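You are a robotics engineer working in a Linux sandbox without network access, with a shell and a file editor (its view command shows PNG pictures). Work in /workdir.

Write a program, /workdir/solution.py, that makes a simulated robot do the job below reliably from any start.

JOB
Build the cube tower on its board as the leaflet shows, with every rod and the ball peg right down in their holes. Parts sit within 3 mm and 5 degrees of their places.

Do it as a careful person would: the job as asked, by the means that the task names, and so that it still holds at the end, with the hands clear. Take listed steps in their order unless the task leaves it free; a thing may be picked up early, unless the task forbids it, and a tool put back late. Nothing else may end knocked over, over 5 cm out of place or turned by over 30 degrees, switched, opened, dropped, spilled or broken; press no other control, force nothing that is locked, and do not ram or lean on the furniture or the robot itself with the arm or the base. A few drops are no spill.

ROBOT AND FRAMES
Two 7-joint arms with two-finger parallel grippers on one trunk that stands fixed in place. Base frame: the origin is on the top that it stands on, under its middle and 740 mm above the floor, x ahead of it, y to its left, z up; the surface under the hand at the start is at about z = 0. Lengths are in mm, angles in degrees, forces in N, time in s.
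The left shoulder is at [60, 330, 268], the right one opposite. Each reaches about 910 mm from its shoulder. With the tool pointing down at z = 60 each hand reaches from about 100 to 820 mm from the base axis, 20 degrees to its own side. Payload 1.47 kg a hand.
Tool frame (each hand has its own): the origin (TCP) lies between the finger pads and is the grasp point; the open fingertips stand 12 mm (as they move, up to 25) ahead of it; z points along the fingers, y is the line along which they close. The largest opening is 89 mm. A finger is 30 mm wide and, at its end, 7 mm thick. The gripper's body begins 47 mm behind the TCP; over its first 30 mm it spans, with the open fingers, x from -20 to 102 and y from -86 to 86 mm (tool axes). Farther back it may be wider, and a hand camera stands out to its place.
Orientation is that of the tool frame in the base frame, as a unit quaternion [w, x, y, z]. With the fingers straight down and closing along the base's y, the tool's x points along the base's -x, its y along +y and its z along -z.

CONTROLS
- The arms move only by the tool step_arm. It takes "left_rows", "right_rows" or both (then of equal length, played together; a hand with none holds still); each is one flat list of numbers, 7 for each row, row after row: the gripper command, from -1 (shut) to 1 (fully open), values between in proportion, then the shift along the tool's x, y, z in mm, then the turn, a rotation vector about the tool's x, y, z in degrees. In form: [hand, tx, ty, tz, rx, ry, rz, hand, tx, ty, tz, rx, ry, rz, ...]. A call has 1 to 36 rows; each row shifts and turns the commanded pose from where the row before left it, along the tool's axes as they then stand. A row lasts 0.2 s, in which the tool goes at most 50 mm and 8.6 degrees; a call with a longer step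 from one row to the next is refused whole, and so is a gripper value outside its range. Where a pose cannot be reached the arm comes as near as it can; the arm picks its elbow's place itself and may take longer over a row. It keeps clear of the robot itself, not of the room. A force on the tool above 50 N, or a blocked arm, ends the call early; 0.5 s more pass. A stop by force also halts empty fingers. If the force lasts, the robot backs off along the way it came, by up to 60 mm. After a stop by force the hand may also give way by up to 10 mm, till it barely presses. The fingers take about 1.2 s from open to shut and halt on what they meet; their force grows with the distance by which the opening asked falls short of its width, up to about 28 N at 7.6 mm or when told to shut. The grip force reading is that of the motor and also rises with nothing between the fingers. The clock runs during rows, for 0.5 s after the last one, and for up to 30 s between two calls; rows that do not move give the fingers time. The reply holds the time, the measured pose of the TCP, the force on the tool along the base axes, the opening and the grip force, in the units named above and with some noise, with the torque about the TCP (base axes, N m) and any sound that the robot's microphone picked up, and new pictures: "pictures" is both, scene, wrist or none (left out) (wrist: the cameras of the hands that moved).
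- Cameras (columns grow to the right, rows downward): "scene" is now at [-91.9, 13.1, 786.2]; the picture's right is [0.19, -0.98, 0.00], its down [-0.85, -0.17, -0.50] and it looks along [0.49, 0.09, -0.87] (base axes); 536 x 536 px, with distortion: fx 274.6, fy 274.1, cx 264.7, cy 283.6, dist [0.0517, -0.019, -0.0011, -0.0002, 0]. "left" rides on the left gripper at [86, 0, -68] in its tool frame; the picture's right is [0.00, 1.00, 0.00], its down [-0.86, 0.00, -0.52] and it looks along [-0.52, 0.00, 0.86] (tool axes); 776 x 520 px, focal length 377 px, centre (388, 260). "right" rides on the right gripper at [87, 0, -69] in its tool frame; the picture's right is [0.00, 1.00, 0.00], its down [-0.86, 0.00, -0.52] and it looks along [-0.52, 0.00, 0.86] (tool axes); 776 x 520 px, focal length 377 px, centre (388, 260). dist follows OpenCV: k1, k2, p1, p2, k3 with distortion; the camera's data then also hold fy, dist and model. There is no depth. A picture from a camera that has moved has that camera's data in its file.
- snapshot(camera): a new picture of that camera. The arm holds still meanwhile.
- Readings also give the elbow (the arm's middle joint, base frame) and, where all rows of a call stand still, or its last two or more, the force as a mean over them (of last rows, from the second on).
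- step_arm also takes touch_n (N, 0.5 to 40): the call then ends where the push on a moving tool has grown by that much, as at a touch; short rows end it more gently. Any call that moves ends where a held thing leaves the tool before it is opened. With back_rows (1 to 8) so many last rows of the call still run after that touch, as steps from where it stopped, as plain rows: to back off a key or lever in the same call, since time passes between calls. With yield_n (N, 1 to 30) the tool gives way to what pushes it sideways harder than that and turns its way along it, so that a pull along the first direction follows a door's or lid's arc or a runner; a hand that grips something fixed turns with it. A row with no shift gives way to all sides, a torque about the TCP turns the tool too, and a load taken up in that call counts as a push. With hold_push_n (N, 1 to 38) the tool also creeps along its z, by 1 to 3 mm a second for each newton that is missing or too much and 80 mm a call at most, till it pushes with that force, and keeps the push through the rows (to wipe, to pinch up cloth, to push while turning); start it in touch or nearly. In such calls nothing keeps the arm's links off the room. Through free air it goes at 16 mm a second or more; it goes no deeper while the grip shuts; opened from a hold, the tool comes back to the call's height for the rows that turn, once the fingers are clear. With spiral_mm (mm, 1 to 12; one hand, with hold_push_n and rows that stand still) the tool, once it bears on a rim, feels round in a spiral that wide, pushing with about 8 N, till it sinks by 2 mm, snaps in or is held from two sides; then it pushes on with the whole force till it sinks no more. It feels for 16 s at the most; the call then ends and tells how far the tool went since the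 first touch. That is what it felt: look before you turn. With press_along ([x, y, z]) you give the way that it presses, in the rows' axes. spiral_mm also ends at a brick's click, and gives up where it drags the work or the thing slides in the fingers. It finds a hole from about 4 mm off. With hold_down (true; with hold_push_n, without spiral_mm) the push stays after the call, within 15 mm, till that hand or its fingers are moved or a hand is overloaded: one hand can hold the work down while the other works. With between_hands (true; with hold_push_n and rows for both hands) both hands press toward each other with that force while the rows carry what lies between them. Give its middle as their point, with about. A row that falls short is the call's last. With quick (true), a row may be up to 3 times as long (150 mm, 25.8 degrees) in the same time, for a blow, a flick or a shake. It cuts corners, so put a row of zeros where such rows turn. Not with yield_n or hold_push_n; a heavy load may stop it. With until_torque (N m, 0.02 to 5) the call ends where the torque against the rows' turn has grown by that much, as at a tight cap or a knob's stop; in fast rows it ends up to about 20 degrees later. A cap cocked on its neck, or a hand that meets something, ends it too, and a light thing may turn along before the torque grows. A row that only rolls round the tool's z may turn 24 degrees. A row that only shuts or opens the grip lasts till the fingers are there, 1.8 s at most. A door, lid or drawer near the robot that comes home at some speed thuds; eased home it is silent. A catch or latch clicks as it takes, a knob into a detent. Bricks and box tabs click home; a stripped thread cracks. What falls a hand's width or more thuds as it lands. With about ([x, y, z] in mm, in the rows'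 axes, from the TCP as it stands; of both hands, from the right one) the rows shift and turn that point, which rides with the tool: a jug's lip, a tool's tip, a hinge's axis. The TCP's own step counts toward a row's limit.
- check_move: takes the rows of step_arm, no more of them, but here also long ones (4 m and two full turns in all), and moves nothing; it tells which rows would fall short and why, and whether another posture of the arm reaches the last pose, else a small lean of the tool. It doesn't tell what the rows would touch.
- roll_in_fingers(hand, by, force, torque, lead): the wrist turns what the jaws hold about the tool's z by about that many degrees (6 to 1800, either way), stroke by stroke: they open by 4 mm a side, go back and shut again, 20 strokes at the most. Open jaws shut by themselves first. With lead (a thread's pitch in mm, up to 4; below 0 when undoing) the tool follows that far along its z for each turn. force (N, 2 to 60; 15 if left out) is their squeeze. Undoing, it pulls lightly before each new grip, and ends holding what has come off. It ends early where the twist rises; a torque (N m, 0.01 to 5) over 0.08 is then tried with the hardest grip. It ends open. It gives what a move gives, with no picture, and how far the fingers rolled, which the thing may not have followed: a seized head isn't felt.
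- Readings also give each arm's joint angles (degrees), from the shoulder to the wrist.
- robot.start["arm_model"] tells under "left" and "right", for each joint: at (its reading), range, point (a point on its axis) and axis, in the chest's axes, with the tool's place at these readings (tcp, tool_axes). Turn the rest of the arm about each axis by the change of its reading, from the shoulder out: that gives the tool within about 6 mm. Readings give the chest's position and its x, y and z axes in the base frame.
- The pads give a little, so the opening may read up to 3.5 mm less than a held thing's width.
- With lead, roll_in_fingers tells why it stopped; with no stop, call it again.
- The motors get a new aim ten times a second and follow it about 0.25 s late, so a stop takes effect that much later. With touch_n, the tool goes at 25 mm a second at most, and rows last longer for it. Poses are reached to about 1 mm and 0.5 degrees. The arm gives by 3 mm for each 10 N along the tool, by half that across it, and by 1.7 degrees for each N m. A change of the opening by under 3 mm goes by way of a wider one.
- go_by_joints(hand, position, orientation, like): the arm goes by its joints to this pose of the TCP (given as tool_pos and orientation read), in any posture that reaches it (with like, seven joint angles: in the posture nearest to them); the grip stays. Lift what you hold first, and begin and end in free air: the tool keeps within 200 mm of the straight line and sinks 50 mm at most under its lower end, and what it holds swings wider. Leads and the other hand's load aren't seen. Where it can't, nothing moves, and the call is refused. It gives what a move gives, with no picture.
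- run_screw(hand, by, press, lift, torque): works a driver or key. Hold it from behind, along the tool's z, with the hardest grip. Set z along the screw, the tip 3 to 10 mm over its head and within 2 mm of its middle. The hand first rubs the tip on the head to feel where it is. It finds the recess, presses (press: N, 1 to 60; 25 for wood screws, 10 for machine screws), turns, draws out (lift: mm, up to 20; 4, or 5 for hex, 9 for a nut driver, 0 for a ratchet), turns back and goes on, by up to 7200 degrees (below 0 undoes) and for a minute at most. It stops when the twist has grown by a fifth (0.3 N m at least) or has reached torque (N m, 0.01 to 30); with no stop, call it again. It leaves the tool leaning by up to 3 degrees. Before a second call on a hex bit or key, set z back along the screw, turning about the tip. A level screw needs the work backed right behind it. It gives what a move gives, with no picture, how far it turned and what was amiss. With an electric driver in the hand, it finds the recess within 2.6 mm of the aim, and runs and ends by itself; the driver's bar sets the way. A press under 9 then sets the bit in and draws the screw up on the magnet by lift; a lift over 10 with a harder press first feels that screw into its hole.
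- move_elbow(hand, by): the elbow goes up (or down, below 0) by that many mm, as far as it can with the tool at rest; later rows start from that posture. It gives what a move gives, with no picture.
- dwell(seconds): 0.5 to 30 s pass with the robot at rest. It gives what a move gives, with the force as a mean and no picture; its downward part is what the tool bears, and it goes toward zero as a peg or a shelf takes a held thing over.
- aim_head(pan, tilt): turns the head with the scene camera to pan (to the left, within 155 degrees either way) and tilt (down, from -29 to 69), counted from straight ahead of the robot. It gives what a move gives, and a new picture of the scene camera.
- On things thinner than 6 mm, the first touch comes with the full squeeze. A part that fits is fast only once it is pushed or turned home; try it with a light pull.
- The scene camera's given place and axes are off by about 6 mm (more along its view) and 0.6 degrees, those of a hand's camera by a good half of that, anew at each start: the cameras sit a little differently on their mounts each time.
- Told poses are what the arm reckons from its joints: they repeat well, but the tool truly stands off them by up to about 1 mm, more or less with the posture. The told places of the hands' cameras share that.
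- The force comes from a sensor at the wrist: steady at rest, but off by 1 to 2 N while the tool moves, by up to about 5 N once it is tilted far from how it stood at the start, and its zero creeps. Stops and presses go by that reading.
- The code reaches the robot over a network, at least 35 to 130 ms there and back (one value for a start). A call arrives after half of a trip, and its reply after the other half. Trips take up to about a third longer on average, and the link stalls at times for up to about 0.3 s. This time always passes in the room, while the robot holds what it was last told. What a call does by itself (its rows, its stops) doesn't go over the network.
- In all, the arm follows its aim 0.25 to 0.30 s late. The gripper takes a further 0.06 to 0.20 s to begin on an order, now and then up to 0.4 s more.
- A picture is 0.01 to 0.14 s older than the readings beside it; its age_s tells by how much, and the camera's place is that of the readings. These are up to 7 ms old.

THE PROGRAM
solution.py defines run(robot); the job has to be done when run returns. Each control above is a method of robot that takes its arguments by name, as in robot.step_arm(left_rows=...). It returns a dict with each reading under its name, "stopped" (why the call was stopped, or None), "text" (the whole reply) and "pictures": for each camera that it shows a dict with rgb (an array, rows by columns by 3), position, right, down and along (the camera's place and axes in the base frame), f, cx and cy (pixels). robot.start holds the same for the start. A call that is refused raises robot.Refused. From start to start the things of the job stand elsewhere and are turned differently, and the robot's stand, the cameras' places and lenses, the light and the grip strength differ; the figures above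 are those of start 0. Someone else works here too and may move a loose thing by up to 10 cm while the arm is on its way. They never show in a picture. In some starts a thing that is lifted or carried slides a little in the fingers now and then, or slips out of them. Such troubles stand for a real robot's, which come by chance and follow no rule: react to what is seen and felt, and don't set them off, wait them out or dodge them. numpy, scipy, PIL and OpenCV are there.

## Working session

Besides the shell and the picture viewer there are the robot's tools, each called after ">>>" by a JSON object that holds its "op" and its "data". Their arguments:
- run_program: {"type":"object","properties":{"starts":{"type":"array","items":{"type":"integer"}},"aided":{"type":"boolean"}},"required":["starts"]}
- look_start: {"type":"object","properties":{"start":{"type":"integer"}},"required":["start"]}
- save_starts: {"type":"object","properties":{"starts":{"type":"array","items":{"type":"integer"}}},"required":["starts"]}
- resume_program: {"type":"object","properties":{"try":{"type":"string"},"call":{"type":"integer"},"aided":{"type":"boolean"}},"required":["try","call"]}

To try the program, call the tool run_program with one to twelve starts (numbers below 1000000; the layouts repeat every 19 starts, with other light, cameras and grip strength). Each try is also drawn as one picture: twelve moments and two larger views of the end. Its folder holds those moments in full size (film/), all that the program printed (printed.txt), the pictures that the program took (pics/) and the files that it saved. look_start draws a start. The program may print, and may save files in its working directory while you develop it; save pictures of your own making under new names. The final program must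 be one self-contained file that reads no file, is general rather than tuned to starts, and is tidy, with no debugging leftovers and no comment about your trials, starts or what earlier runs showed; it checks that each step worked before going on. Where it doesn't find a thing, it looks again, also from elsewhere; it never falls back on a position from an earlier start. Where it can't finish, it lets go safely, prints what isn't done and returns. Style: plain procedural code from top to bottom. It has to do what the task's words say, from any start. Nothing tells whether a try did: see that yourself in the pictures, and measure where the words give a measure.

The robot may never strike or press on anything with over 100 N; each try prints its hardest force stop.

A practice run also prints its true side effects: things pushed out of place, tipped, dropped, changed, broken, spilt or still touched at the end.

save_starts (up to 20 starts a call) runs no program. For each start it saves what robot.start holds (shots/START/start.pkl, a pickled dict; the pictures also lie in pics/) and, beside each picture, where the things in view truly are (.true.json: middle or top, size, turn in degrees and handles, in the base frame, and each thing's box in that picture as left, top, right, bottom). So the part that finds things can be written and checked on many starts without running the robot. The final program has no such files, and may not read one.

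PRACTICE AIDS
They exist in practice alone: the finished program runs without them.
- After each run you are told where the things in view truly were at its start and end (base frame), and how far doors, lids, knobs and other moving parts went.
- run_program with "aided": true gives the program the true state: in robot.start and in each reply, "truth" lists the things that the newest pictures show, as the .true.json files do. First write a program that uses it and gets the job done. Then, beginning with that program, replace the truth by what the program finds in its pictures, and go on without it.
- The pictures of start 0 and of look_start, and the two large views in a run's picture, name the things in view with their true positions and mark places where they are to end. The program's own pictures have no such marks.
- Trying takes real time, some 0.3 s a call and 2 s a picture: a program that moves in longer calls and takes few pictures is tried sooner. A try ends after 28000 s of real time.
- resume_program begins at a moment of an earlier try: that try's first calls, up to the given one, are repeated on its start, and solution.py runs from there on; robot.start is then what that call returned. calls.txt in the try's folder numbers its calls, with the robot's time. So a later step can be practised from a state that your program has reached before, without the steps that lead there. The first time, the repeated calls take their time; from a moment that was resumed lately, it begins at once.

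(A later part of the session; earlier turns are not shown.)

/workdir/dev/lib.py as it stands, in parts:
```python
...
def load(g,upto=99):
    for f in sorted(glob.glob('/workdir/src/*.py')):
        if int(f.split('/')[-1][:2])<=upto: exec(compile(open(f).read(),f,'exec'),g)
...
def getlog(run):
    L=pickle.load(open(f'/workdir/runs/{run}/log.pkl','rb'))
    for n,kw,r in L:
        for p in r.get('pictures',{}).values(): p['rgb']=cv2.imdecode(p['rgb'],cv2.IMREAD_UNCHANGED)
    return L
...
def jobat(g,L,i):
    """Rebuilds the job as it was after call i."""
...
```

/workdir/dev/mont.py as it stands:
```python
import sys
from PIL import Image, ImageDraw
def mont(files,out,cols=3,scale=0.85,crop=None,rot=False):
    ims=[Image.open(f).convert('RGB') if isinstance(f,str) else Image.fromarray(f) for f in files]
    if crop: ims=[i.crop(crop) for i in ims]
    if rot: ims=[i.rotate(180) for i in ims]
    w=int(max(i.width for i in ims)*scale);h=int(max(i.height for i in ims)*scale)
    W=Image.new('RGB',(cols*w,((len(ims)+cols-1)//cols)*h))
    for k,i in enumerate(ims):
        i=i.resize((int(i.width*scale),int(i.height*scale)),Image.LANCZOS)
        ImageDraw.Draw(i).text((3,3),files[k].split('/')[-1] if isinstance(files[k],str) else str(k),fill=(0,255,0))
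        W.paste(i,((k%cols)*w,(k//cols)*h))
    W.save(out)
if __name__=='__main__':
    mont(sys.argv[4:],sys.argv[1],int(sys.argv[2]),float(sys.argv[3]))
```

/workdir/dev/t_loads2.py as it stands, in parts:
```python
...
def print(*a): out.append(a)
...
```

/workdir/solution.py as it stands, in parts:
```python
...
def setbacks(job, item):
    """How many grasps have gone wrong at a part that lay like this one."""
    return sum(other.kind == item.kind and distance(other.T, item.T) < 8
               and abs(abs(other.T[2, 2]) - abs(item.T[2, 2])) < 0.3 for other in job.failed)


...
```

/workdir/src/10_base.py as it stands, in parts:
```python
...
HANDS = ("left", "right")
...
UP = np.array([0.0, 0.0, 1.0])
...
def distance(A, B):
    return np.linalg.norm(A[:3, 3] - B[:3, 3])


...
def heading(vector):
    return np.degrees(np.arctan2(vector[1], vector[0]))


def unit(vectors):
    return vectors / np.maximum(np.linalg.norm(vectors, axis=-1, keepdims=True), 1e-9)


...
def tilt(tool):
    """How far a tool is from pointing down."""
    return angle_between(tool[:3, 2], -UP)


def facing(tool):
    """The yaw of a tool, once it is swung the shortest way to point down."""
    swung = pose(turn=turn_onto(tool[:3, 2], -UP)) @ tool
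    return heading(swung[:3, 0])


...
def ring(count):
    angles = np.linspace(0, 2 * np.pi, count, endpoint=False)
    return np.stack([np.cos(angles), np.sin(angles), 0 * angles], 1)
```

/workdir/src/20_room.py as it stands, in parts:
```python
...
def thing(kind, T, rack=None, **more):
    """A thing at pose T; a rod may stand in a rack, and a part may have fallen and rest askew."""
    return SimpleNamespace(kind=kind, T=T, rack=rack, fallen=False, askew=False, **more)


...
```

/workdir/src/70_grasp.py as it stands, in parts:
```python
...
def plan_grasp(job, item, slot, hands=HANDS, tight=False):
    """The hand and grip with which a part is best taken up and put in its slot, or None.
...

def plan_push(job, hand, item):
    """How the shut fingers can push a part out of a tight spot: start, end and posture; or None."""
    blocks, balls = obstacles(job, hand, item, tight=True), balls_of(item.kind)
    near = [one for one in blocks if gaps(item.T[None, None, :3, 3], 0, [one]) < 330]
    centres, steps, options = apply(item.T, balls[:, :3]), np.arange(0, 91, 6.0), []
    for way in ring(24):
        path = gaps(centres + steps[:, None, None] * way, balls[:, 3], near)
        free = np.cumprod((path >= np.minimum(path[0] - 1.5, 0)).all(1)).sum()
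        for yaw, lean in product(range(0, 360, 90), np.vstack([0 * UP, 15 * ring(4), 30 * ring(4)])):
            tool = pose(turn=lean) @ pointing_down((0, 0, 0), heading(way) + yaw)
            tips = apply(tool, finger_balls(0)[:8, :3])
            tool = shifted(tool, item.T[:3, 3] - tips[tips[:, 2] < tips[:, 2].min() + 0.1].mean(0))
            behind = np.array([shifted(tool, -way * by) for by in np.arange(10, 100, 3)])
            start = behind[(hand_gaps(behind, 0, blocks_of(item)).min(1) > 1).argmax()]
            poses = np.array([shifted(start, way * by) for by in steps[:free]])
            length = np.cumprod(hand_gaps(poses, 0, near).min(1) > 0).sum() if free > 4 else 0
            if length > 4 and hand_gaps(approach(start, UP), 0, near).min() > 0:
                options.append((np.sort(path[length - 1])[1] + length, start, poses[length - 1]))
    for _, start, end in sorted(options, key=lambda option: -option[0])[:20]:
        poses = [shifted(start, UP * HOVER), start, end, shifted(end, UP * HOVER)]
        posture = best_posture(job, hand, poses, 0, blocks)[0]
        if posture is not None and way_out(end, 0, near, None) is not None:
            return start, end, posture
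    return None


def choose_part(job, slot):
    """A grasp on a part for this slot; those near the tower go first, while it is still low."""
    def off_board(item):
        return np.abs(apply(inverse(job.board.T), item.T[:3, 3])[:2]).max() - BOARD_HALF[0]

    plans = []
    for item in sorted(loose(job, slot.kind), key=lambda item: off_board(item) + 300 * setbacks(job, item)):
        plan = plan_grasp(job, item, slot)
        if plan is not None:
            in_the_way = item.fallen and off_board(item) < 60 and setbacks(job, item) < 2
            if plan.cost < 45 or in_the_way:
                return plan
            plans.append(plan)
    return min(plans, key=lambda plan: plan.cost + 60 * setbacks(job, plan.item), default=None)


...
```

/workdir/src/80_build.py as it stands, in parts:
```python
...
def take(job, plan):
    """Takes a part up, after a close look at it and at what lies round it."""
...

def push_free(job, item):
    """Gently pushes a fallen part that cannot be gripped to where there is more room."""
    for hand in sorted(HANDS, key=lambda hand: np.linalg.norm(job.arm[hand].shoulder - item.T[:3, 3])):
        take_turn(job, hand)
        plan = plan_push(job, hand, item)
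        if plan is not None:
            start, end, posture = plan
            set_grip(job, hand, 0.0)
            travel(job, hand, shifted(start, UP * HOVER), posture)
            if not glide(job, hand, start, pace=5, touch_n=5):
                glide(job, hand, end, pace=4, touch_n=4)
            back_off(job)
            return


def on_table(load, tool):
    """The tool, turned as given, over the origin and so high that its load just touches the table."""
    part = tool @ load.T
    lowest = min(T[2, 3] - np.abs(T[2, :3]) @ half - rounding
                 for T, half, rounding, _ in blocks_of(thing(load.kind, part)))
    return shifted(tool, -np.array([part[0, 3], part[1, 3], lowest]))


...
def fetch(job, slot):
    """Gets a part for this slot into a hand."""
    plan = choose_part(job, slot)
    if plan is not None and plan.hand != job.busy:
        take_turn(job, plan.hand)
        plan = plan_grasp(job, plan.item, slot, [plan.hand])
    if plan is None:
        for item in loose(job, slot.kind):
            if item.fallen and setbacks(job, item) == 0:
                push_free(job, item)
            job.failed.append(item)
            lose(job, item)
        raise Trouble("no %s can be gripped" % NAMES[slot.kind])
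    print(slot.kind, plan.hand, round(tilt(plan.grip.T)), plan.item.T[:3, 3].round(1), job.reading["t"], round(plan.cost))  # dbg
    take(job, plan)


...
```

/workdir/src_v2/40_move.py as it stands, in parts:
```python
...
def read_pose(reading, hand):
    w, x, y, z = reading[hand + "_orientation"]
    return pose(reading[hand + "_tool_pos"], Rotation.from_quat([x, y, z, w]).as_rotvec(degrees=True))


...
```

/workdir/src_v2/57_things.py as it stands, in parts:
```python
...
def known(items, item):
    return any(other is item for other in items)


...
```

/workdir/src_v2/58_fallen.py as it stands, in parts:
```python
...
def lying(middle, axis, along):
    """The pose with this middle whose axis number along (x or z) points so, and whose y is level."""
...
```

```bash
cd /workdir/dev; cat > t_stuck3.py <<'E'
from lib import *
import time
load(globals());G=globals()
np.set_printoptions(suppress=True,linewidth=200,precision=1)
def case(job,it):
    it.fallen=True
    if not known(job.things,it): job.things.append(it)
    slot=[s for s in job.slots if s.kind==it.kind][0];t=time.time()
    p=plan_grasp(job,it,slot)
    print(job.busy,len(job.built),it.kind,it.T[:3,3],it.T[:3,2],p and (p.hand,round(p.cost),p.tight,p.grip.direct,round(tilt(p.take.place@p.grip.T)),p.grip.width,p.take.opening,p.take.way),'%.0fs'%(time.time()-t))
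    for o in job.things:
        if o is not it and distance(o.T,it.T)<200: print('     near',o.kind,o.T[:3,3],round(heading(o.T[:3,0])))
    t=time.time();q=plan_push(job,job.busy,it)
    print('   push',q and (q[0][:3,3],q[1][:3,3],q[0][:3,2],round(facing(q[0]))),'%.0fs'%(time.time()-t))
if __name__=='__main__':
    L=getlog('013_start52');job=jobat(G,L,478)
    job.things=[t for t in job.things if t.kind!='peg']
    for a in job.arm.values(): a.load=None
    case(job,thing('peg',lying(np.array([348.5,-181.6,12]),unit(np.array([7.5,5.4,2.3])),2)))
    L=getlog('014_start115');i=430
    while 'job' not in L[i][2]: i+=1
    job=jobat(G,L,i);job.things=[t for t in job.things if t.kind!='peg']
    for a in job.arm.values(): a.load=None
    print(job.board.T[:3,3],heading(job.board.T[:3,0]))
    for a in (0,90,180,270): case(job,thing('peg',lying(np.array([338.6,71.3,32]),unit(ring(4)[a//90]+.25*UP),2)));job.things.pop()
    L=getlog('012_start39');i=505
    while 'job' not in L[i][2] or any(L[i][2]['job']['load'].values()): i+=1
    job=jobat(G,L,i)
    case(job,[t for t in job.things if t.kind=='rod' and abs(t.T[2,2])<.5][0])
E
python3 t_stuck3.py
```

```text
left 17 peg [ 348.5 -181.6   12. ] [0.8 0.6 0.2] None 2s
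     near board [335.6 -79.4  10. ] 0
     near rack [ 365.  -266.6   10. ] 102
   push None 1s
[334.   19.6  10. ] 0.021024907557360546
left 17 peg [338.6  71.3  32. ] [1.  0.  0.2] ('left', 348, True, False, 62, 24.0, 29.0, array([-0. ,  0.9,  0.5])) 2s
     near board [334.   19.6  10. ] 0
   push None 3s
left 17 peg [338.6  71.3  32. ] [0.  1.  0.2] ('left', 341, True, False, 46, 24.0, 32.0, array([-0. ,  0.7,  0.7])) 2s
     near board [334.   19.6  10. ] 0
   push None 3s
left 17 peg [338.6  71.3  32. ] [-1.   0.   0.2] None 2s
     near board [334.   19.6  10. ] 0
   push None 3s
left 17 peg [338.6  71.3  32. ] [-0.  -1.   0.2] ('left', 342, True, False, 45, 10.0, 18.0, array([-0. ,  0.7,  0.7])) 2s
     near board [334.   19.6  10. ] 0
   push (array([338.6, 108.8,  55.9]), array([338.6,  84.8,  55.9]), array([ 0. , -0.5, -0.9]), 90) 3s
right 13 rod [565.9  83.2   5. ] [0. 1. 0.] None 1s
     near leaflet [572.8  42.3   0. ] -91
     near red [531.1  68.7  14. ] -92
   push None 1s
```

```bash
cd /workdir; cp -r src src_v3; python3 - <<'E'
import re
p='src/70_grasp.py';s=open(p).read()
a=s.index('def plan_push');b=s.index('def choose_part');s=s[:a]+s[b:];open(p,'w').write(s)
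p='src/80_build.py';s=open(p).read()
a=s.index('def push_free');b=s.index('def on_table');s=s[:a]+s[b:]
s=s.replace("""            if item.fallen and setbacks(job, item) == 0:
                push_free(job, item)
""","")
open(p,'w').write(s)
E
cd dev; python3 build.py rec.py; python3 -m pyflakes ../solution.py 2>&1 | head
```

```text
python3.13: No module named pyflakes
```

>>> {"op": "run_program", "data": {"starts": [124,125,126,127,128,129,130,131,132]}}

```text
start 124: the program ran to its end; ended at 507 s after 353 calls; force stops 0; side effects: none; picture: runs/015_start124/film.png
truly, at the start (base frame, mm): silver rod middle [304.0, 186.0, 32.0], turned -92.0 degrees; silver rod middle [302.0, 142.0, 32.0], turned -92.0 degrees; silver rod middle [300.0, 98.0, 32.0], turned -92.0 degrees; silver rod middle [348.0, 184.0, 32.0], turned -92.0 degrees; brown two-cube link middle [437.0, 123.0, 14.0], turned -103.0 degrees; brown two-cube link middle [510.0, 65.0, 14.0], turned -81.0 degrees; silver rod middle [346.0, 140.0, 32.0], turned -92.0 degrees; silver rod middle [344.0, 96.0, 32.0], turned -92.0 degrees; silver rod middle [224.0, -257.0, 32.0], turned -77.0 degrees; silver rod middle [234.0, -300.0, 32.0], turned -77.0 degrees; red three-cube link middle [472.0, -324.0, 14.0], turned 15.0 degrees; red three-cube link middle [348.0, -454.0, 14.0], turned -2.0 degrees; silver rod middle [244.0, -343.0, 32.0], turned -77.0 degrees; silver rod middle [267.0, -247.0, 32.0], turned -77.0 degrees; red three-cube link middle [463.0, -233.0, 14.0], turned 32.0 degrees; silver rod middle [277.0, -290.0, 32.0], turned -77.0 degrees
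truly, at the end (base frame, mm): silver rod middle [285.0, -130.0, 87.0], turned -120.0 degrees; silver rod middle [285.0, -130.0, 33.0], turned -100.0 degrees; brown two-cube link middle [285.0, -80.0, 60.0], turned -90.0 degrees; brown two-cube link middle [385.0, -80.0, 60.0], turned -90.0 degrees; red three-cube link middle [335.0, -130.0, 114.0], turned 0.0 degrees; red three-cube link middle [336.0, -80.0, 168.0], turned 90.0 degrees; red three-cube link middle [336.0, -30.0, 114.0], turned 0.0 degrees; brown cube middle [336.0, -81.0, 222.0], turned 0.0 degrees; yellow ball peg middle [336.0, -81.0, 245.0], turned -71.0 degrees; rod rack middle [324.0, 141.0, 10.0], turned -92.0 degrees; rod rack middle [256.0, -295.0, 10.0], turned -77.0 degrees
The tower is built.
real 755 s, cpu 40 s, calls 354

start 125: the program ran to its end; ended at 531 s after 383 calls; force stops 0; side effects: none; picture: runs/015_start125/film.png
truly, at the start (base frame, mm): silver rod middle [272.0, 180.0, 32.0], turned -105.0 degrees; silver rod middle [261.0, 138.0, 32.0], turned -105.0 degrees; silver rod middle [315.0, 169.0, 32.0], turned -105.0 degrees; brown two-cube link middle [410.0, 154.0, 14.0], turned -121.0 degrees; brown two-cube link middle [609.0, 202.0, 14.0], turned -106.0 degrees; silver rod middle [303.0, 126.0, 32.0], turned -105.0 degrees; silver rod middle [292.0, 84.0, 32.0], turned -105.0 degrees; silver rod middle [288.0, -223.0, 32.0], turned -96.0 degrees; silver rod middle [284.0, -266.0, 32.0], turned -96.0 degrees; red three-cube link middle [78.0, -180.0, 14.0], turned 114.0 degrees; red three-cube link middle [463.0, -233.0, 14.0], turned 85.0 degrees; silver rod middle [279.0, -310.0, 32.0], turned -96.0 degrees; silver rod middle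 [332.0, -227.0, 32.0], turned -96.0 degrees; red three-cube link middle [503.0, -28.0, 14.0], turned 85.0 degrees; silver rod middle [327.0, -271.0, 32.0], turned -96.0 degrees; brown cube middle [377.0, 294.0, 14.0], turned 41.0 degrees
truly, at the end (base frame, mm): silver rod middle [336.0, -80.0, 195.0], turned -137.0 degrees; silver rod middle [285.0, -130.0, 33.0], turned -120.0 degrees; brown two-cube link middle [385.0, -80.0, 60.0], turned 90.0 degrees; brown two-cube link middle [285.0, -80.0, 60.0], turned 90.0 degrees; silver rod middle [285.0, -30.0, 87.0], turned -120.0 degrees; silver rod middle [385.0, -30.0, 87.0], turned -80.0 degrees; red three-cube link middle [335.0, -80.0, 168.0], turned 90.0 degrees; red three-cube link middle [335.0, -30.0, 114.0], turned 0.0 degrees; red three-cube link middle [336.0, -130.0, 114.0], turned 0.0 degrees; brown cube middle [335.0, -80.0, 222.0], turned 3.0 degrees; yellow ball peg middle [336.0, -81.0, 245.0], turned -70.0 degrees; rod rack middle [281.0, 132.0, 10.0], turned -105.0 degrees; rod rack middle [305.0, -269.0, 10.0], turned -96.0 degrees
The tower is built.
real 820 s, cpu 39 s, calls 384

start 126: the program ran to its end; ended at 546 s after 367 calls; force stops 0; side effects: none; picture: runs/015_start126/film.png
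truly, at the start (base frame, mm): silver rod middle [231.0, 203.0, 32.0], turned -68.0 degrees; silver rod middle [247.0, 162.0, 32.0], turned -68.0 degrees; silver rod middle [263.0, 121.0, 32.0], turned -68.0 degrees; silver rod middle [272.0, 219.0, 32.0], turned -68.0 degrees; brown two-cube link middle [376.0, 170.0, 14.0], turned -78.0 degrees; brown two-cube link middle [553.0, 310.0, 14.0], turned 30.0 degrees; silver rod middle [288.0, 178.0, 32.0], turned -68.0 degrees; silver rod middle [304.0, 137.0, 32.0], turned -68.0 degrees; silver rod middle [252.0, -214.0, 32.0], turned -86.0 degrees; silver rod middle [255.0, -258.0, 32.0], turned -86.0 degrees; red three-cube link middle [318.0, -426.0, 14.0], turned 171.0 degrees; red three-cube link middle [419.0, -311.0, 14.0], turned -164.0 degrees; silver rod middle [258.0, -301.0, 32.0], turned -86.0 degrees; silver rod middle [296.0, -211.0, 32.0], turned -86.0 degrees; red three-cube link middle [502.0, 12.0, 14.0], turned -80.0 degrees; silver rod middle [299.0, -255.0, 32.0], turned -86.0 degrees
truly, at the end (base frame, mm): silver rod middle [285.0, -129.0, 87.0], turned -80.0 degrees; silver rod middle [385.0, -29.0, 87.0], turned -60.0 degrees; silver rod middle [335.0, -79.0, 195.0], turned -100.0 degrees; brown two-cube link middle [385.0, -79.0, 60.0], turned -90.0 degrees; brown two-cube link middle [285.0, -79.0, 60.0], turned -90.0 degrees; silver rod middle [385.0, -129.0, 33.0], turned -81.0 degrees; silver rod middle [285.0, -129.0, 33.0], turned -80.0 degrees; red three-cube link middle [335.0, -79.0, 168.0], turned -90.0 degrees; red three-cube link middle [335.0, -129.0, 114.0], turned -180.0 degrees; silver rod middle [285.0, -29.0, 87.0], turned -80.0 degrees; red three-cube link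 middle [335.0, -29.0, 114.0], turned 0.0 degrees; silver rod middle [285.0, -29.0, 33.0], turned -25.0 degrees; brown cube middle [335.0, -79.0, 222.0], turned -180.0 degrees; yellow ball peg middle [334.0, -79.0, 245.0], turned -54.0 degrees; rod rack middle [267.0, 170.0, 10.0], turned -68.0 degrees; rod rack middle [277.0, -256.0, 10.0], turned -86.0 degrees
The tower is built.
real 811 s, cpu 42 s, calls 368

start 127: the program ran to its end; ended at 673 s after 463 calls; force stops 0; side effects: none; picture: runs/015_start127/film.png
truly, at the start (base frame, mm): brown two-cube link middle [432.0, 382.0, 14.0], turned 87.0 degrees; brown two-cube link middle [539.0, 423.0, 14.0], turned 49.0 degrees; silver rod middle [290.0, 278.0, 32.0], turned -63.0 degrees; red three-cube link middle [133.0, -150.0, 14.0], turned -165.0 degrees; red three-cube link middle [496.0, -118.0, 14.0], turned 127.0 degrees; silver rod middle [317.0, -42.0, 32.0], turned -102.0 degrees; red three-cube link middle [521.0, 58.0, 14.0], turned -106.0 degrees; silver rod middle [307.0, -85.0, 32.0], turned -102.0 degrees; brown cube middle [367.0, 530.0, 14.0], turned 27.0 degrees; yellow ball peg middle [369.0, -85.0, 21.0], turned 44.0 degrees; tower board middle [335.0, 120.0, 10.0], turned -90.0 degrees; rod rack middle [286.0, -80.0, 10.0], turned -102.0 degrees; rod rack middle [251.0, 307.0, 10.0], turned -63.0 degrees; leaflet middle [677.0, 116.0, 133.0], turned -90.0 degrees
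truly, at the end (base frame, mm): silver rod middle [336.0, 169.0, 141.0], turned 0.0 degrees; silver rod middle [336.0, 119.0, 195.0], turned -113.0 degrees; brown two-cube link middle [386.0, 119.0, 60.0], turned -90.0 degrees; brown two-cube link middle [286.0, 119.0, 60.0], turned -90.0 degrees; red three-cube link middle [336.0, 119.0, 168.0], turned -90.0 degrees; red three-cube link middle [336.0, 69.0, 114.0], turned 180.0 degrees; silver rod middle [286.0, 69.0, 33.0], turned -100.0 degrees; red three-cube link middle [336.0, 169.0, 114.0], turned 0.0 degrees; brown cube middle [336.0, 119.0, 222.0], turned -12.0 degrees; yellow ball peg middle [452.0, -88.0, 9.0], turned -71.0 degrees; rod rack middle [286.0, -81.0, 10.0], turned -102.0 degrees; rod rack middle [251.0, 307.0, 10.0], turned -64.0 degrees
Trying again: the brown link slipped out of the fingers
Trying again: stopped in row 1 (left hand): the held thing left the tool; the commanded pose is now the measured one
Trying again: the ball peg does not seem to sit in its place
Trying again: the ball peg is no longer where it was
Trying again: it found no way there; nothing moved
Trying again: it found no way there; nothing moved
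Trying again: it found no way there; nothing moved
Trying again: it found no way there; nothing moved
Trying again: it found no way there; nothing moved
Trying again: the ball peg has slid in the fingers
Trying again: the ball peg has slid in the fingers
Trying again: the ball peg has slid in the fingers
Trying again: the ball peg has slid in the fingers
Trying again: the ball peg has slid in the fingers
Not done; still to put in: ball peg
real 1030 s, cpu 60 s, calls 464

start 128: the program ran to its end; ended at 525 s after 370 calls; force stops 0; side effects: none; picture: runs/015_start128/film.png
truly, at the start (base frame, mm): silver rod middle [314.0, 159.0, 32.0], turned -100.0 degrees; silver rod middle [306.0, 116.0, 32.0], turned -100.0 degrees; silver rod middle [298.0, 72.0, 32.0], turned -100.0 degrees; silver rod middle [357.0, 151.0, 32.0], turned -100.0 degrees; brown two-cube link middle [461.0, 93.0, 14.0], turned 114.0 degrees; brown two-cube link middle [163.0, 259.0, 14.0], turned -86.0 degrees; silver rod middle [349.0, 108.0, 32.0], turned -100.0 degrees; silver rod middle [342.0, 65.0, 32.0], turned -100.0 degrees; silver rod middle [334.0, -228.0, 32.0], turned -77.0 degrees; silver rod middle [344.0, -271.0, 32.0], turned -77.0 degrees; red three-cube link middle [497.0, -151.0, 14.0], turned 117.0 degrees; red three-cube link middle [527.0, -388.0, 14.0], turned 28.0 degrees; silver rod middle [353.0, -314.0, 32.0], turned -77.0 degrees; silver rod middle [377.0, -218.0, 32.0], turned -77.0 degrees; red three-cube link middle [133.0, -183.0, 14.0], turned -103.0 degrees; silver rod middle [387.0, -261.0, 32.0], turned -77.0 degrees
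truly, at the end (base frame, mm): silver rod middle [336.0, -80.0, 195.0], turned -120.0 degrees; silver rod middle [285.0, -130.0, 87.0], turned -120.0 degrees; silver rod middle [285.0, -130.0, 33.0], turned -120.0 degrees; brown two-cube link middle [385.0, -80.0, 60.0], turned 90.0 degrees; brown two-cube link middle [285.0, -80.0, 60.0], turned -90.0 degrees; silver rod middle [385.0, -130.0, 33.0], turned -120.0 degrees; silver rod middle [285.0, -30.0, 87.0], turned -20.0 degrees; red three-cube link middle [335.0, -30.0, 114.0], turned -180.0 degrees; red three-cube link middle [336.0, -80.0, 168.0], turned -90.0 degrees; red three-cube link middle [335.0, -130.0, 114.0], turned -180.0 degrees; silver rod middle [385.0, -30.0, 87.0], turned -41.0 degrees; brown cube middle [336.0, -80.0, 222.0], turned 1.0 degrees; yellow ball peg middle [336.0, -79.0, 245.0], turned 123.0 degrees; rod rack middle [328.0, 112.0, 10.0], turned -100.0 degrees; rod rack middle [365.0, -265.0, 10.0], turned -77.0 degrees
Trying again: no free way for the right hand
The tower is built.
real 767 s, cpu 35 s, calls 371

start 129: the program ran to its end; ended at 670 s after 419 calls; force stops 0; side effects: none; picture: runs/015_start129/film.png
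truly, at the start (base frame, mm): brown two-cube link middle [231.0, 270.0, 14.0], turned -6.0 degrees; brown two-cube link middle [567.0, 118.0, 14.0], turned -178.0 degrees; red three-cube link middle [345.0, -310.0, 14.0], turned 122.0 degrees; red three-cube link middle [443.0, -355.0, 14.0], turned -84.0 degrees; red three-cube link middle [441.0, -124.0, 14.0], turned -106.0 degrees; brown cube middle [480.0, 179.0, 14.0], turned -90.0 degrees; yellow ball peg middle [296.0, -427.0, 21.0], turned 157.0 degrees; leaflet middle [605.0, -159.0, 133.0], turned -93.0 degrees; tower board middle [285.0, -130.0, 10.0], turned -90.0 degrees; rod rack middle [180.0, 71.0, 10.0], turned -63.0 degrees; rod rack middle [194.0, -328.0, 10.0], turned -81.0 degrees
truly, at the end (base frame, mm): silver rod middle [334.0, -80.0, 87.0], turned -61.0 degrees; silver rod middle [284.0, -130.0, 195.0], turned -61.0 degrees; brown two-cube link middle [233.0, -130.0, 60.0], turned 89.0 degrees; brown two-cube link middle [333.0, -131.0, 60.0], turned -91.0 degrees; silver rod middle [233.0, -180.0, 87.0], turned -81.0 degrees; silver rod middle [233.0, -180.0, 33.0], turned -81.0 degrees; silver rod middle [234.0, -80.0, 87.0], turned -140.0 degrees; red three-cube link middle [283.0, -180.0, 114.0], turned 180.0 degrees; red three-cube link middle [284.0, -130.0, 168.0], turned 90.0 degrees; silver rod middle [333.0, -181.0, 33.0], turned -80.0 degrees; red three-cube link middle [284.0, -80.0, 114.0], turned 179.0 degrees; brown cube middle [284.0, -130.0, 222.0], turned 180.0 degrees; yellow ball peg middle [284.0, -130.0, 245.0], turned -140.0 degrees; rod rack middle [194.0, -328.0, 10.0], turned -81.0 degrees; rod rack middle [180.0, 71.0, 10.0], turned -63.0 degrees
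Trying again: the brown link slipped out of the fingers
The tower is built.
real 938 s, cpu 62 s, calls 420

start 130: the program ran to its end; ended at 637 s after 419 calls; force stops 0; side effects: none; picture: runs/015_start130/film.png
truly, at the start (base frame, mm): brown two-cube link middle [382.0, 98.0, 14.0], turned -172.0 degrees; brown two-cube link middle [589.0, 165.0, 14.0], turned -129.0 degrees; red three-cube link middle [521.0, -235.0, 14.0], turned -104.0 degrees; red three-cube link middle [468.0, -474.0, 14.0], turned 68.0 degrees; red three-cube link middle [468.0, -81.0, 14.0], turned -106.0 degrees; brown cube middle [482.0, 159.0, 14.0], turned -142.0 degrees; yellow ball peg middle [347.0, -337.0, 21.0], turned 120.0 degrees; rod rack middle [223.0, -328.0, 10.0], turned -69.0 degrees; tower board middle [335.0, -130.0, 10.0], turned -90.0 degrees; leaflet middle [664.0, -130.0, 133.0], turned -90.0 degrees; rod rack middle [230.0, 67.0, 10.0], turned -115.0 degrees
truly, at the end (base frame, mm): silver rod middle [286.0, -80.0, 87.0], turned -120.0 degrees; brown two-cube link middle [286.0, -130.0, 60.0], turned 90.0 degrees; brown two-cube link middle [386.0, -130.0, 60.0], turned 90.0 degrees; silver rod middle [386.0, -80.0, 87.0], turned -120.0 degrees; silver rod middle [286.0, -180.0, 33.0], turned -40.0 degrees; red three-cube link middle [336.0, -180.0, 114.0], turned -180.0 degrees; red three-cube link middle [336.0, -130.0, 168.0], turned 90.0 degrees; silver rod middle [337.0, -130.0, 195.0], turned 0.0 degrees; red three-cube link middle [336.0, -80.0, 114.0], turned -180.0 degrees; brown cube middle [337.0, -131.0, 222.0], turned 179.0 degrees; yellow ball peg middle [337.0, -130.0, 245.0], turned 149.0 degrees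; rod rack middle [230.0, 67.0, 10.0], turned -115.0 degrees; rod rack middle [223.0, -329.0, 10.0], turned -68.0 degrees
Trying again: the brown link slipped out of the fingers
Trying again: the brown link has to be gripped another way
The tower is built.
real 921 s, cpu 59 s, calls 420

start 131: the program ran to its end; ended at 590 s after 392 calls; force stops 0; side effects: none; picture: runs/015_start131/film.png
truly, at the start (base frame, mm): silver rod middle [284.0, 221.0, 32.0], turned -113.0 degrees; silver rod middle [267.0, 181.0, 32.0], turned -113.0 degrees; silver rod middle [250.0, 140.0, 32.0], turned -113.0 degrees; silver rod middle [325.0, 204.0, 32.0], turned -113.0 degrees; brown two-cube link middle [398.0, 102.0, 14.0], turned 78.0 degrees; brown two-cube link middle [551.0, 247.0, 14.0], turned -34.0 degrees; silver rod middle [308.0, 164.0, 32.0], turned -113.0 degrees; silver rod middle [291.0, 123.0, 32.0], turned -113.0 degrees; silver rod middle [144.0, -239.0, 32.0], turned -65.0 degrees; silver rod middle [163.0, -279.0, 32.0], turned -65.0 degrees; red three-cube link middle [379.0, -277.0, 14.0], turned 105.0 degrees; red three-cube link middle [524.0, -409.0, 14.0], turned -4.0 degrees; silver rod middle [181.0, -319.0, 32.0], turned -65.0 degrees; silver rod middle [184.0, -221.0, 32.0], turned -65.0 degrees; red three-cube link middle [446.0, -253.0, 14.0], turned -95.0 degrees; silver rod middle [203.0, -261.0, 32.0], turned -65.0 degrees
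truly, at the end (base frame, mm): silver rod middle [385.0, -29.0, 87.0], turned -100.0 degrees; brown two-cube link middle [386.0, -79.0, 60.0], turned 90.0 degrees; brown two-cube link middle [286.0, -80.0, 60.0], turned -89.0 degrees; silver rod middle [286.0, -30.0, 87.0], turned -139.0 degrees; silver rod middle [286.0, -130.0, 33.0], turned -139.0 degrees; silver rod middle [336.0, -79.0, 195.0], turned -135.0 degrees; red three-cube link middle [336.0, -129.0, 114.0], turned -180.0 degrees; red three-cube link middle [336.0, -79.0, 168.0], turned 90.0 degrees; red three-cube link middle [336.0, -29.0, 114.0], turned -180.0 degrees; brown cube middle [336.0, -79.0, 222.0], turned -179.0 degrees; yellow ball peg middle [336.0, -80.0, 245.0], turned 90.0 degrees; rod rack middle [288.0, 172.0, 10.0], turned -113.0 degrees; rod rack middle [183.0, -270.0, 10.0], turned -65.0 degrees
Trying again: the rod has to be gripped another way
The tower is built.
real 869 s, cpu 60 s, calls 393

start 132: the program ran to its end; ended at 570 s after 380 calls; force stops 0; side effects: none; picture: runs/015_start132/film.png
truly, at the start (base frame, mm): silver rod middle [193.0, 244.0, 32.0], turned -60.0 degrees; silver rod middle [215.0, 206.0, 32.0], turned -60.0 degrees; silver rod middle [237.0, 168.0, 32.0], turned -60.0 degrees; silver rod middle [232.0, 266.0, 32.0], turned -60.0 degrees; brown two-cube link middle [420.0, 98.0, 14.0], turned 87.0 degrees; brown two-cube link middle [446.0, 257.0, 14.0], turned 175.0 degrees; silver rod middle [253.0, 228.0, 32.0], turned -60.0 degrees; silver rod middle [275.0, 190.0, 32.0], turned -60.0 degrees; silver rod middle [225.0, -258.0, 32.0], turned -62.0 degrees; silver rod middle [246.0, -297.0, 32.0],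 turned -62.0 degrees; red three-cube link middle [412.0, -228.0, 14.0], turned -108.0 degrees; red three-cube link middle [495.0, -355.0, 14.0], turned -14.0 degrees; silver rod middle [267.0, -336.0, 32.0], turned -62.0 degrees; red three-cube link middle [428.0, -62.0, 14.0], turned 103.0 degrees; silver rod middle [284.0, -276.0, 32.0], turned -62.0 degrees; brown cube middle [337.0, 283.0, 14.0], turned -59.0 degrees
truly, at the end (base frame, mm): silver rod middle [336.0, 19.0, 87.0], turned -79.0 degrees; brown two-cube link middle [336.0, -31.0, 60.0], turned 90.0 degrees; brown two-cube link middle [236.0, -31.0, 60.0], turned 90.0 degrees; silver rod middle [236.0, 19.0, 87.0], turned -79.0 degrees; silver rod middle [236.0, -81.0, 33.0], turned -20.0 degrees; silver rod middle [236.0, -81.0, 87.0], turned -40.0 degrees; red three-cube link middle [286.0, -81.0, 114.0], turned -180.0 degrees; red three-cube link middle [286.0, -31.0, 168.0], turned 90.0 degrees; silver rod middle [286.0, -31.0, 195.0], turned -60.0 degrees; silver rod middle [336.0, -81.0, 33.0], turned -60.0 degrees; red three-cube link middle [286.0, 19.0, 114.0], turned 0.0 degrees; brown cube middle [287.0, -31.0, 222.0], turned -180.0 degrees; yellow ball peg middle [286.0, -32.0, 245.0], turned 11.0 degrees; rod rack middle [266.0, -286.0, 10.0], turned -61.0 degrees; rod rack middle [235.0, 217.0, 10.0], turned -60.0 degrees
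Trying again: the brown link slipped out of the fingers
Trying again: stopped in row 1 (left hand): the held thing left the tool; the commanded pose is now the measured one
The tower is built.
real 829 s, cpu 53 s, calls 381
```

```bash
cd /workdir/dev; cat show.py; tail -75 ../runs/015_start127/lines.txt
```

```text
from lib import *
load(globals())
L=getlog(sys.argv[1]);a,b=int(sys.argv[2]),int(sys.argv[3])
for i,(n,kw,r) in list(enumerate(L))[a:b]:
    h='left' if 'left_rows' in kw else 'right' if 'right_rows' in kw else kw.get('hand')
    w='/'.join(x for x in r.get('where',[])[6:] if x not in('run','glide','swing'))
    if h and 'refused' not in r:
        print(i,r['t'],w,h,r[h+'_tool_pos'],np.round(r[h+'_joint angles']).astype(int).tolist(),r[h+'_opening'],r[h+'_force'],r['stopped'] or '',[ (k,r[k]) for k in r if 'reach' in k] or '')
    else: print(i,n,w,r.get('refused',''))
   built [0.1 1.  0.2] [ 0.1 -0.  -0. ] 0.97 1.0
red left 12 [ 133.1 -149.8   14. ] 438.2 13
   load [-0.4  0.1 -0.5] [0.1 0.3 0.2] 0.85 5
   load [ 0.7 -0.2  0.7] [-0.1  0.3 -0.1] 0.91 5
   seat [0.6 1.2] 0.91 0.32
   seat [0.1 0.5] 0.82 1.0
      0.4
   load [-0.2 -0.1 -0.3] [0.4 0.4 0.2] 0.9 5
   sits [ 0.5 -0.3  0.1] 0.7
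   built [ 0.6  0.9 -1.1] [ 0.7 -0.6  0.2] 0.89 1.0
rod left 12 [250.9 356.   32. ] 465.4 17
   load [ 0.2 -0.4  0.4] [-0.  -0.3 -0. ] 0.95 5
   load [ 0.3 -0.2 -0.2] [-0.  -0.5 -0. ] 0.95 5
   seat [ 0.2 -0.2] 0.74 1.0
      -0.2
   load [ 0.   0.4 -0.3] [0.2 0.  0. ] 0.96 5
   sits [ 0.3 -0.8 -0.5] 0.2
   built [ 0.2 -0.3 -0.6] [-1.1  0.2  0. ] 0.76 1.0
cube left 0 [368.  529.1  14. ] 490.1 1
   load [ 0.2 -0.4 -1. ] [ 0.1 -1.7 -0.1] 1.0 5
   load [ 0.2 -0.   0.1] [-0.1 -0.3 -0. ] 0.97 5
   seat [ 0.2 -0.2] 0.81 1.0
      -1.2
   load [-0.  -0.1 -0.1] [0.1 0.1 0. ] 1.0 5
   sits [ 1.  -1.  -1.3] 0.5
   built [-0.8 -0.6 -1.9] [ 0.1 -1.7 -0.1] 0.98 1.0
peg right 0 [369.  -85.4  30. ] 516.9 0
   load [-0.2 -0.1  0.9] [ 9.3  0.5 -7.3] 0.98 21
   load [-0.3  0.2 -0.5] [ 0.  -0.2  0. ] 1.0 21
   seat [-1.1  0.7] 0.96 0.94
      -1.5
   load [-0.1  0.3  1.1] [  8.7 -15.7   1.2] 0.97 21
   sits [ 0.4  0.5 -0.4] 17.7
   load [-0.2  0.  -0.1] [-3.7 15.6  2.9] 0.96 21
   seat [-0.  1.] 0.71 0.98
      -1.1
   load [-0.1 -0.   0.1] [-21.9   0.5   0.1] 1.0 21
   sits [ 3.5  1.4 -0.9] 21.4
   load [-0.2  0.2  0.5] [23.4  1.  -8.1] 1.0 21
   seat [-0.8  0.8] 0.76 0.91
      -0.7
   load [-0.1 -0.  -0.3] [  4.6 -15.7   0.4] 0.97 21
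   sits [-0.5  2.7 -1.1] 16.8
   load [-0.   0.2  0.4] [-3.8 15.9  1.4] 0.98 21
   seat [-1.1  0.9] 0.73 0.94
      9.1
      5.3
      3.2
      2.8
      2.1
   load [-0.2  0.2  0.5] [3.4 0.9 3.7] 1.0 21
   sits [7.7 8.6 2.5] 5.3
   built [-1.1  1.2 -1.6] [-0. -0.  0.] 0.08 1.0
Trying again: the ball peg does not seem to sit in its place
peg right 0 [372.3 -54.6  30. ] 588.2 0
Trying again: the ball peg is no longer where it was
  fallen peg [378.  -67.6  12. ] 76 False 0.78
peg right 75 [378.  -67.6  12. ] 609.2 16
   load [ 0.9  0.3 -0.3] [-0.6  1.1  2.1] 1.0 21
Trying again: it found no way there; nothing moved
Trying again: it found no way there; nothing moved
Trying again: it found no way there; nothing moved
Trying again: it found no way there; nothing moved
Trying again: it found no way there; nothing moved
   load [ 0. -0.  0.] [ 3.2 14.2  0.7] 0.85 21
Trying again: the ball peg has slid in the fingers
   load [ 0.1  0.4 -0.1] [-24.2  -0.9   2.6] 0.88 21
Trying again: the ball peg has slid in the fingers
   load [ 0.1 -0.  -0.6] [  9.2 -12.8  -0.3] 0.94 21
Trying again: the ball peg has slid in the fingers
   load [0.  0.5 0.3] [-6.3 15.8 -7.8] 0.86 21
Trying again: the ball peg has slid in the fingers
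   load [ 0.2 -0.3 -0.2] [15.7 -4.7  1.8] 0.84 21
Trying again: the ball peg has slid in the fingers
Not done; still to put in: ball peg
```

View /workdir/runs/015_start127/film.png

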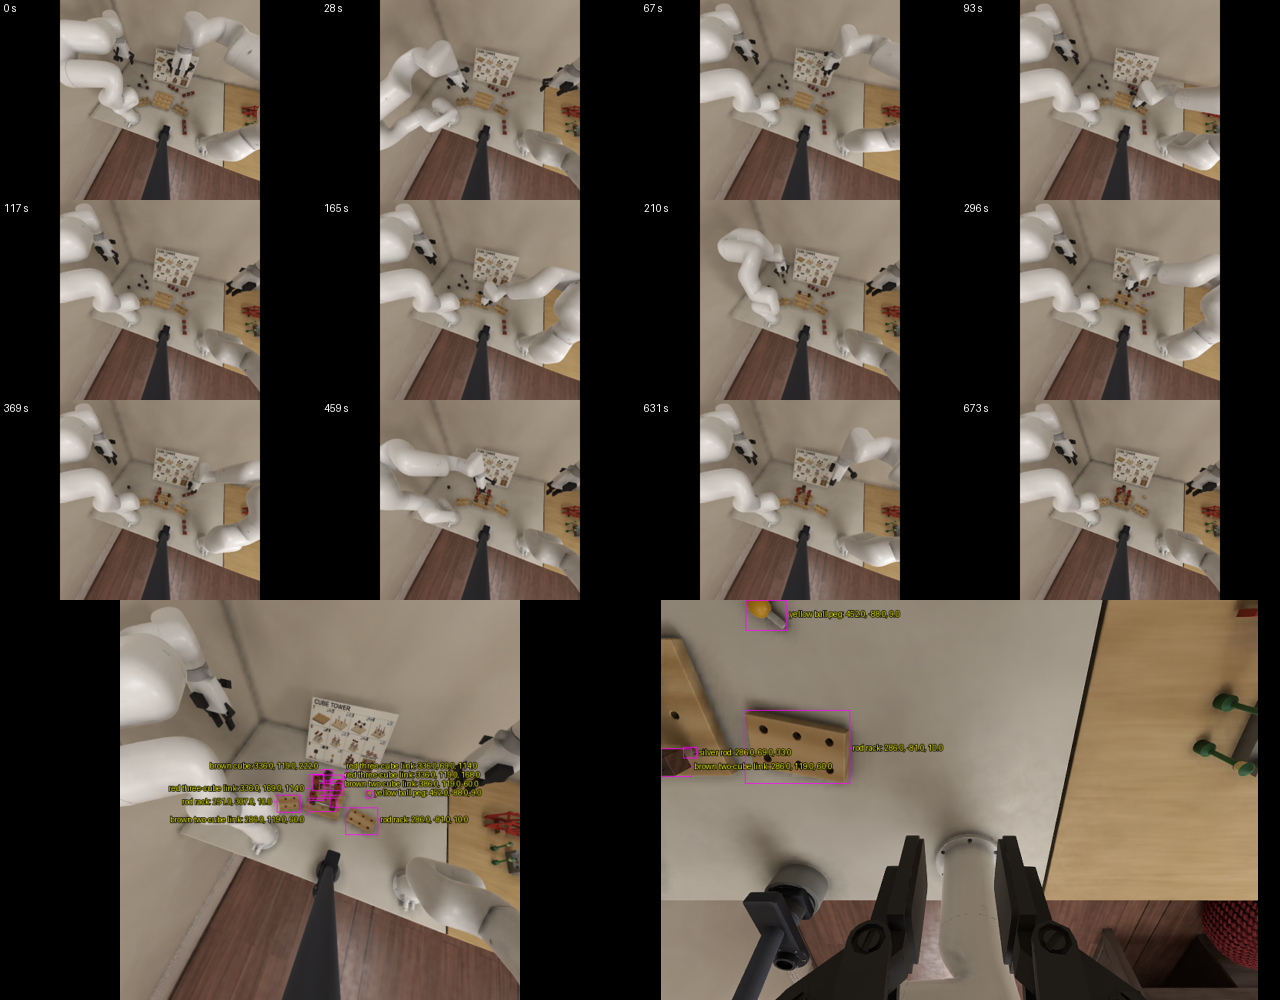

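```bash
cd /workdir/dev; cat t_loads2.py; cat mk_loads.py; cat mont.py; grep -h -A6 '^peg' ../runs/015_*/lines.txt | grep -v seat | head -90
```

```text
from lib import *
import time
load(globals());G=globals()
np.set_printoptions(suppress=True,linewidth=200,precision=1)
D=pickle.load(open('loads.pkl','rb'));rows=[];out=[]
_p=print
def print(*a): out.append(a)
t=time.time()
for d in D:
    v=new_view({**d['pic'],'rgb':cv2.imdecode(d['pic']['rgb'],-1)},d['fix'],d['tool'],d['opening'])
    ld=thing(*d['load'],direct=True)
    job=SimpleNamespace(arm={'x':SimpleNamespace(load=ld)},board=thing(*d['things'][0]),built=[thing(*b) for b in d['built']])
    check_load(job,'x',v);o=out[-1]
    if ld.kind=='peg' or not ld.direct or abs(o[1]).max()>2.2 or abs(o[2]).max()>2.2 or o[3]<.65 or o[4]>5: _p(d['run'],d['call'],ld.kind,round(tilt(v.tool)),*o[1:],ld.direct)
_p(time.time()-t)
# collects every picture taken with a load over the tower
from lib import *
load(globals());G=globals()
out=[]
for run_ in sys.argv[1:]:
    L=pickle.load(open(f'/workdir/runs/{run_}/log.pkl','rb'))
    for i,(n,kw,r) in enumerate(L):
        if r.get('pictures') and 'job' in r and 'put_in' in r['where'] and 'locate_tower' not in r['where']:
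            h=list(r['pictures'])[0];rd=[x for _,_,x in L[:i+1] if 'left_tool_pos' in x][-1]
            if r['job']['load'][h]: out.append(dict(run=run_,call=i,hand=h,pic=r['pictures'][h],fix=r['job']['fix'][h],tool=read_pose(rd,h),opening=rd[h+'_opening'],load=r['job']['load'][h],built=r['job']['built'],things=r['job']['things']))
pickle.dump(out,open('loads.pkl','wb'));print(len(out))
import sys
from PIL import Image, ImageDraw
def mont(files,out,cols=3,scale=0.85,crop=None,rot=False):
    ims=[Image.open(f).convert('RGB') if isinstance(f,str) else Image.fromarray(f) for f in files]
    if crop: ims=[i.crop(crop) for i in ims]
    if rot: ims=[i.rotate(180) for i in ims]
    w=int(max(i.width for i in ims)*scale);h=int(max(i.height for i in ims)*scale)
    W=Image.new('RGB',(cols*w,((len(ims)+cols-1)//cols)*h))
    for k,i in enumerate(ims):
        i=i.resize((int(i.width*scale),int(i.height*scale)),Image.LANCZOS)
        ImageDraw.Draw(i).text((3,3),files[k].split('/')[-1] if isinstance(files[k],str) else str(k),fill=(0,255,0))
        W.paste(i,((k%cols)*w,(k//cols)*h))
    W.save(out)
if __name__=='__main__':
    mont(sys.argv[4:],sys.argv[1],int(sys.argv[2]),float(sys.argv[3]))
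peg left 0 [ 285.5 -331.9   38. ] 479.0 8
   load [-0.2 -0.1  0.1] [ 0.3 -0.7 -4.2] 1.0 21
   load [-0.3 -0.4 -0.8] [ 0.1 -0.9 -0.3] 0.96 21
      -1.4
   load [-0.1 -0.1  0.2] [-0. -0.  0.] 1.0 21
   sits [ 0.7 -1.  -1.2] 0.5
--
peg right 0 [ 322.4 -317.    38. ] 475.5 7
   load [-0.2 -0.6  0. ] [ 0.5 -0.3 -3.8] 0.93 21
   load [-0.1 -0.6  0.7] [ 0.5  0.2 -4.4] 1.0 21
      -0.1
   load [-0.1 -0.6 -0.4] [  2.2 -13.9   2. ] 1.0 21
   sits [ 1.   0.4 -0.6] 14.2
--
peg right 12 [ 300. -298.   38.] 514.9 8
   load [-0.2  0.6 -0.3] [-0.3 -0.7 -0.5] 1.0 21
   load [-0.2  0.6 -0.1] [-0.1 -0.6  0.1] 0.92 21
      -1.2
   load [-0.1  0.4  0.3] [ 0.2 -1.2 -4.8] 0.96 21
   sits [ 1.4  1.1 -0.9] 0.4
--
peg right 0 [369.  -85.4  30. ] 516.9 0
   load [-0.2 -0.1  0.9] [ 9.3  0.5 -7.3] 0.98 21
   load [-0.3  0.2 -0.5] [ 0.  -0.2  0. ] 1.0 21
      -1.5
   load [-0.1  0.3  1.1] [  8.7 -15.7   1.2] 0.97 21
   sits [ 0.4  0.5 -0.4] 17.7
--
peg right 0 [372.3 -54.6  30. ] 588.2 0
Trying again: the ball peg is no longer where it was
  fallen peg [378.  -67.6  12. ] 76 False 0.78
peg right 75 [378.  -67.6  12. ] 609.2 16
   load [ 0.9  0.3 -0.3] [-0.6  1.1  2.1] 1.0 21
Trying again: it found no way there; nothing moved
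Trying again: it found no way there; nothing moved
Trying again: it found no way there; nothing moved
Trying again: it found no way there; nothing moved
Trying again: it found no way there; nothing moved
--
peg right 12 [ 266.7 -238.1   30. ] 490.9 12
   load [-0.2  0.6 -0.5] [-0.1 -0.3 -0.6] 1.0 21
   load [-0.3  0.5 -0.2] [-0.6 -0.3  0.2] 0.94 21
      -1.2
   load [-0.1  0.8  0.1] [ -2.9 -14.7  -0.4] 0.97 21
   sits [ 1.   0.8 -1.1] 15.1
--
peg right 0 [ 295.7 -426.4   30. ] 641.9 9
   load [-0.1  0.4 -0.5] [-1.  -0.6 -3.3] 1.0 21
   load [-0.1  0.6  0.7] [-1.7 -0.3  2.7] 0.98 21
      -0.5
   load [-0.   0.6 -0. ] [-5.  -1.3 -5.2] 1.0 21
   sits [ 0.8  1.1 -0.5] 5.2
--
peg right 0 [ 348.1 -337.5   30. ] 602.4 4
   load [-0.2 -0.2 -0.1] [ 0.6 -0.4  4.4] 0.94 21
   load [-0.1 -0.4 -0.1] [ 0.   0.1 -5.2] 1.0 21
      -0.8
   load [-0.1 -0.8 -0.4] [ -1.7 -18.5   1.1] 0.94 21
   sits [ 1.4  0.6 -1.2] 18.5
--
peg right 0 [ 363.6 -435.5   30. ] 548.4 0
   load [-0.1 -0.2 -0.2] [ 0.3 -0.2 -6.6] 1.0 21
   load [-0.1 -0.2 -0.1] [-0.1 -0.8 -2.7] 0.89 21
      -0.8
   load [-0.  -0.1 -0.2] [  3.3 -12.8  -0.8] 0.97 21
   sits [ 0.7  0.9 -0.9] 13.5
--
peg right 12 [ 305.9 -314.2   38. ] 541.5 8
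   load [-0.2 -0.8 -0.2] [ 1.2 -0.3  4.6] 0.96 21
   load [-0.1 -0.8  0.7] [ 1.8 -0.2 -3.6] 0.9 21
      -0.3
   load [-0.1 -0.8 -0.4] [ 1.8 -2.7 -8.3] 1.0 21
   sits [ 1.1  1.3 -0.7] 3.7
```

```bash
cd /workdir/dev; cat > mk_pegs.py <<'E'
# collects every picture taken with the peg in the hand
from lib import *
load(globals());G=globals()
out=[]
for run_ in sorted(os.listdir('../runs')):
    f=f'/workdir/runs/{run_}/log.pkl'
    if run_<'013' or not os.path.exists(f): continue
    L=pickle.load(open(f,'rb'))
    for i,(n,kw,r) in enumerate(L):
        if r.get('pictures') and 'job' in r and 'locate_tower' not in r['where']:
            h=list(r['pictures'])[0]
            if h in HANDS and r['job']['load'][h] and r['job']['load'][h][0]=='peg':
                rd=[x for _,_,x in L[:i+1] if 'left_tool_pos' in x][-1]
                out.append(dict(run=run_,call=i,hand=h,where=r['where'][-3:],pic=r['pictures'][h],fix=r['job']['fix'][h],tool=read_pose(rd,h),opening=rd[h+'_opening'],load=r['job']['load'][h],built=r['job']['built'],things=r['job']['things']))
pickle.dump(out,open('pegs.pkl','wb'));print(len(out))
for k,d in enumerate(out): print(k,d['run'],d['call'],d['where'][-2],round(tilt(d['tool'])),end=' | ')
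E
python3 mk_pegs.py
```

```text
66
0 013_start48 491 put_in 60 | 1 014_start114 315 put_in 0 | 2 014_start115 413 put_in 0 | 3 014_start116 315 put_in 0 | 4 014_start117 324 put_in 0 | 5 014_start118 321 put_in 0 | 6 014_start119 321 put_in 12 | 7 014_start120 343 put_in 12 | 8 014_start121 330 put_in 0 | 9 014_start122 367 put_in 0 | 10 014_start123 316 put_in 0 | 11 015_start124 343 take 0 | 12 015_start124 345 put_in 0 | 13 015_start124 348 sits_right 1 | 14 015_start125 351 take 0 | 15 015_start125 353 put_in 0 | 16 015_start125 356 sits_right 0 | 17 015_start125 358 put_in 0 | 18 015_start125 361 sits_right 1 | 19 015_start125 363 put_in 1 | 20 015_start125 368 sits_right 1 | 21 015_start125 370 put_in 1 | 22 015_start125 373 sits_right 1 | 23 015_start125 375 put_in 1 | 24 015_start125 378 sits_right 1 | 25 015_start126 356 take 12 | 26 015_start126 359 put_in 12 | 27 015_start126 362 sits_right 12 | 28 015_start127 369 take 0 | 29 015_start127 372 put_in 9 | 30 015_start127 375 sits_right 9 | 31 015_start127 377 put_in 9 | 32 015_start127 380 sits_right 14 | 33 015_start127 382 put_in 14 | 34 015_start127 385 sits_right 15 | 35 015_start127 387 put_in 15 | 36 015_start127 398 sits_right 14 | 37 015_start127 431 take 1 | 38 015_start127 444 put_in 75 | 39 015_start127 447 put_in 89 | 40 015_start127 450 put_in 88 | 41 015_start127 453 put_in 75 | 42 015_start127 456 put_in 91 | 43 015_start128 355 take 12 | 44 015_start128 357 put_in 12 | 45 015_start128 360 sits_right 12 | 46 015_start128 362 put_in 12 | 47 015_start128 365 sits_right 12 | 48 015_start129 409 take 0 | 49 015_start129 411 put_in 0 | 50 015_start129 414 sits_right 0 | 51 015_start130 403 take 0 | 52 015_start130 406 put_in 0 | 53 015_start130 409 sits_right 0 | 54 015_start130 411 put_in 0 | 55 015_start130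 414 sits_right 1 | 56 015_start131 371 take 0 | 57 015_start131 374 put_in 0 | 58 015_start131 377 sits_right 0 | 59 015_start131 379 put_in 0 | 60 015_start131 382 sits_right 0 | 61 015_start131 384 put_in 0 | 62 015_start131 387 sits_right 0 | 63 015_start132 369 take 12 | 64 015_start132 372 put_in 12 | 65 015_start132 375 sits_right 11 | 
```

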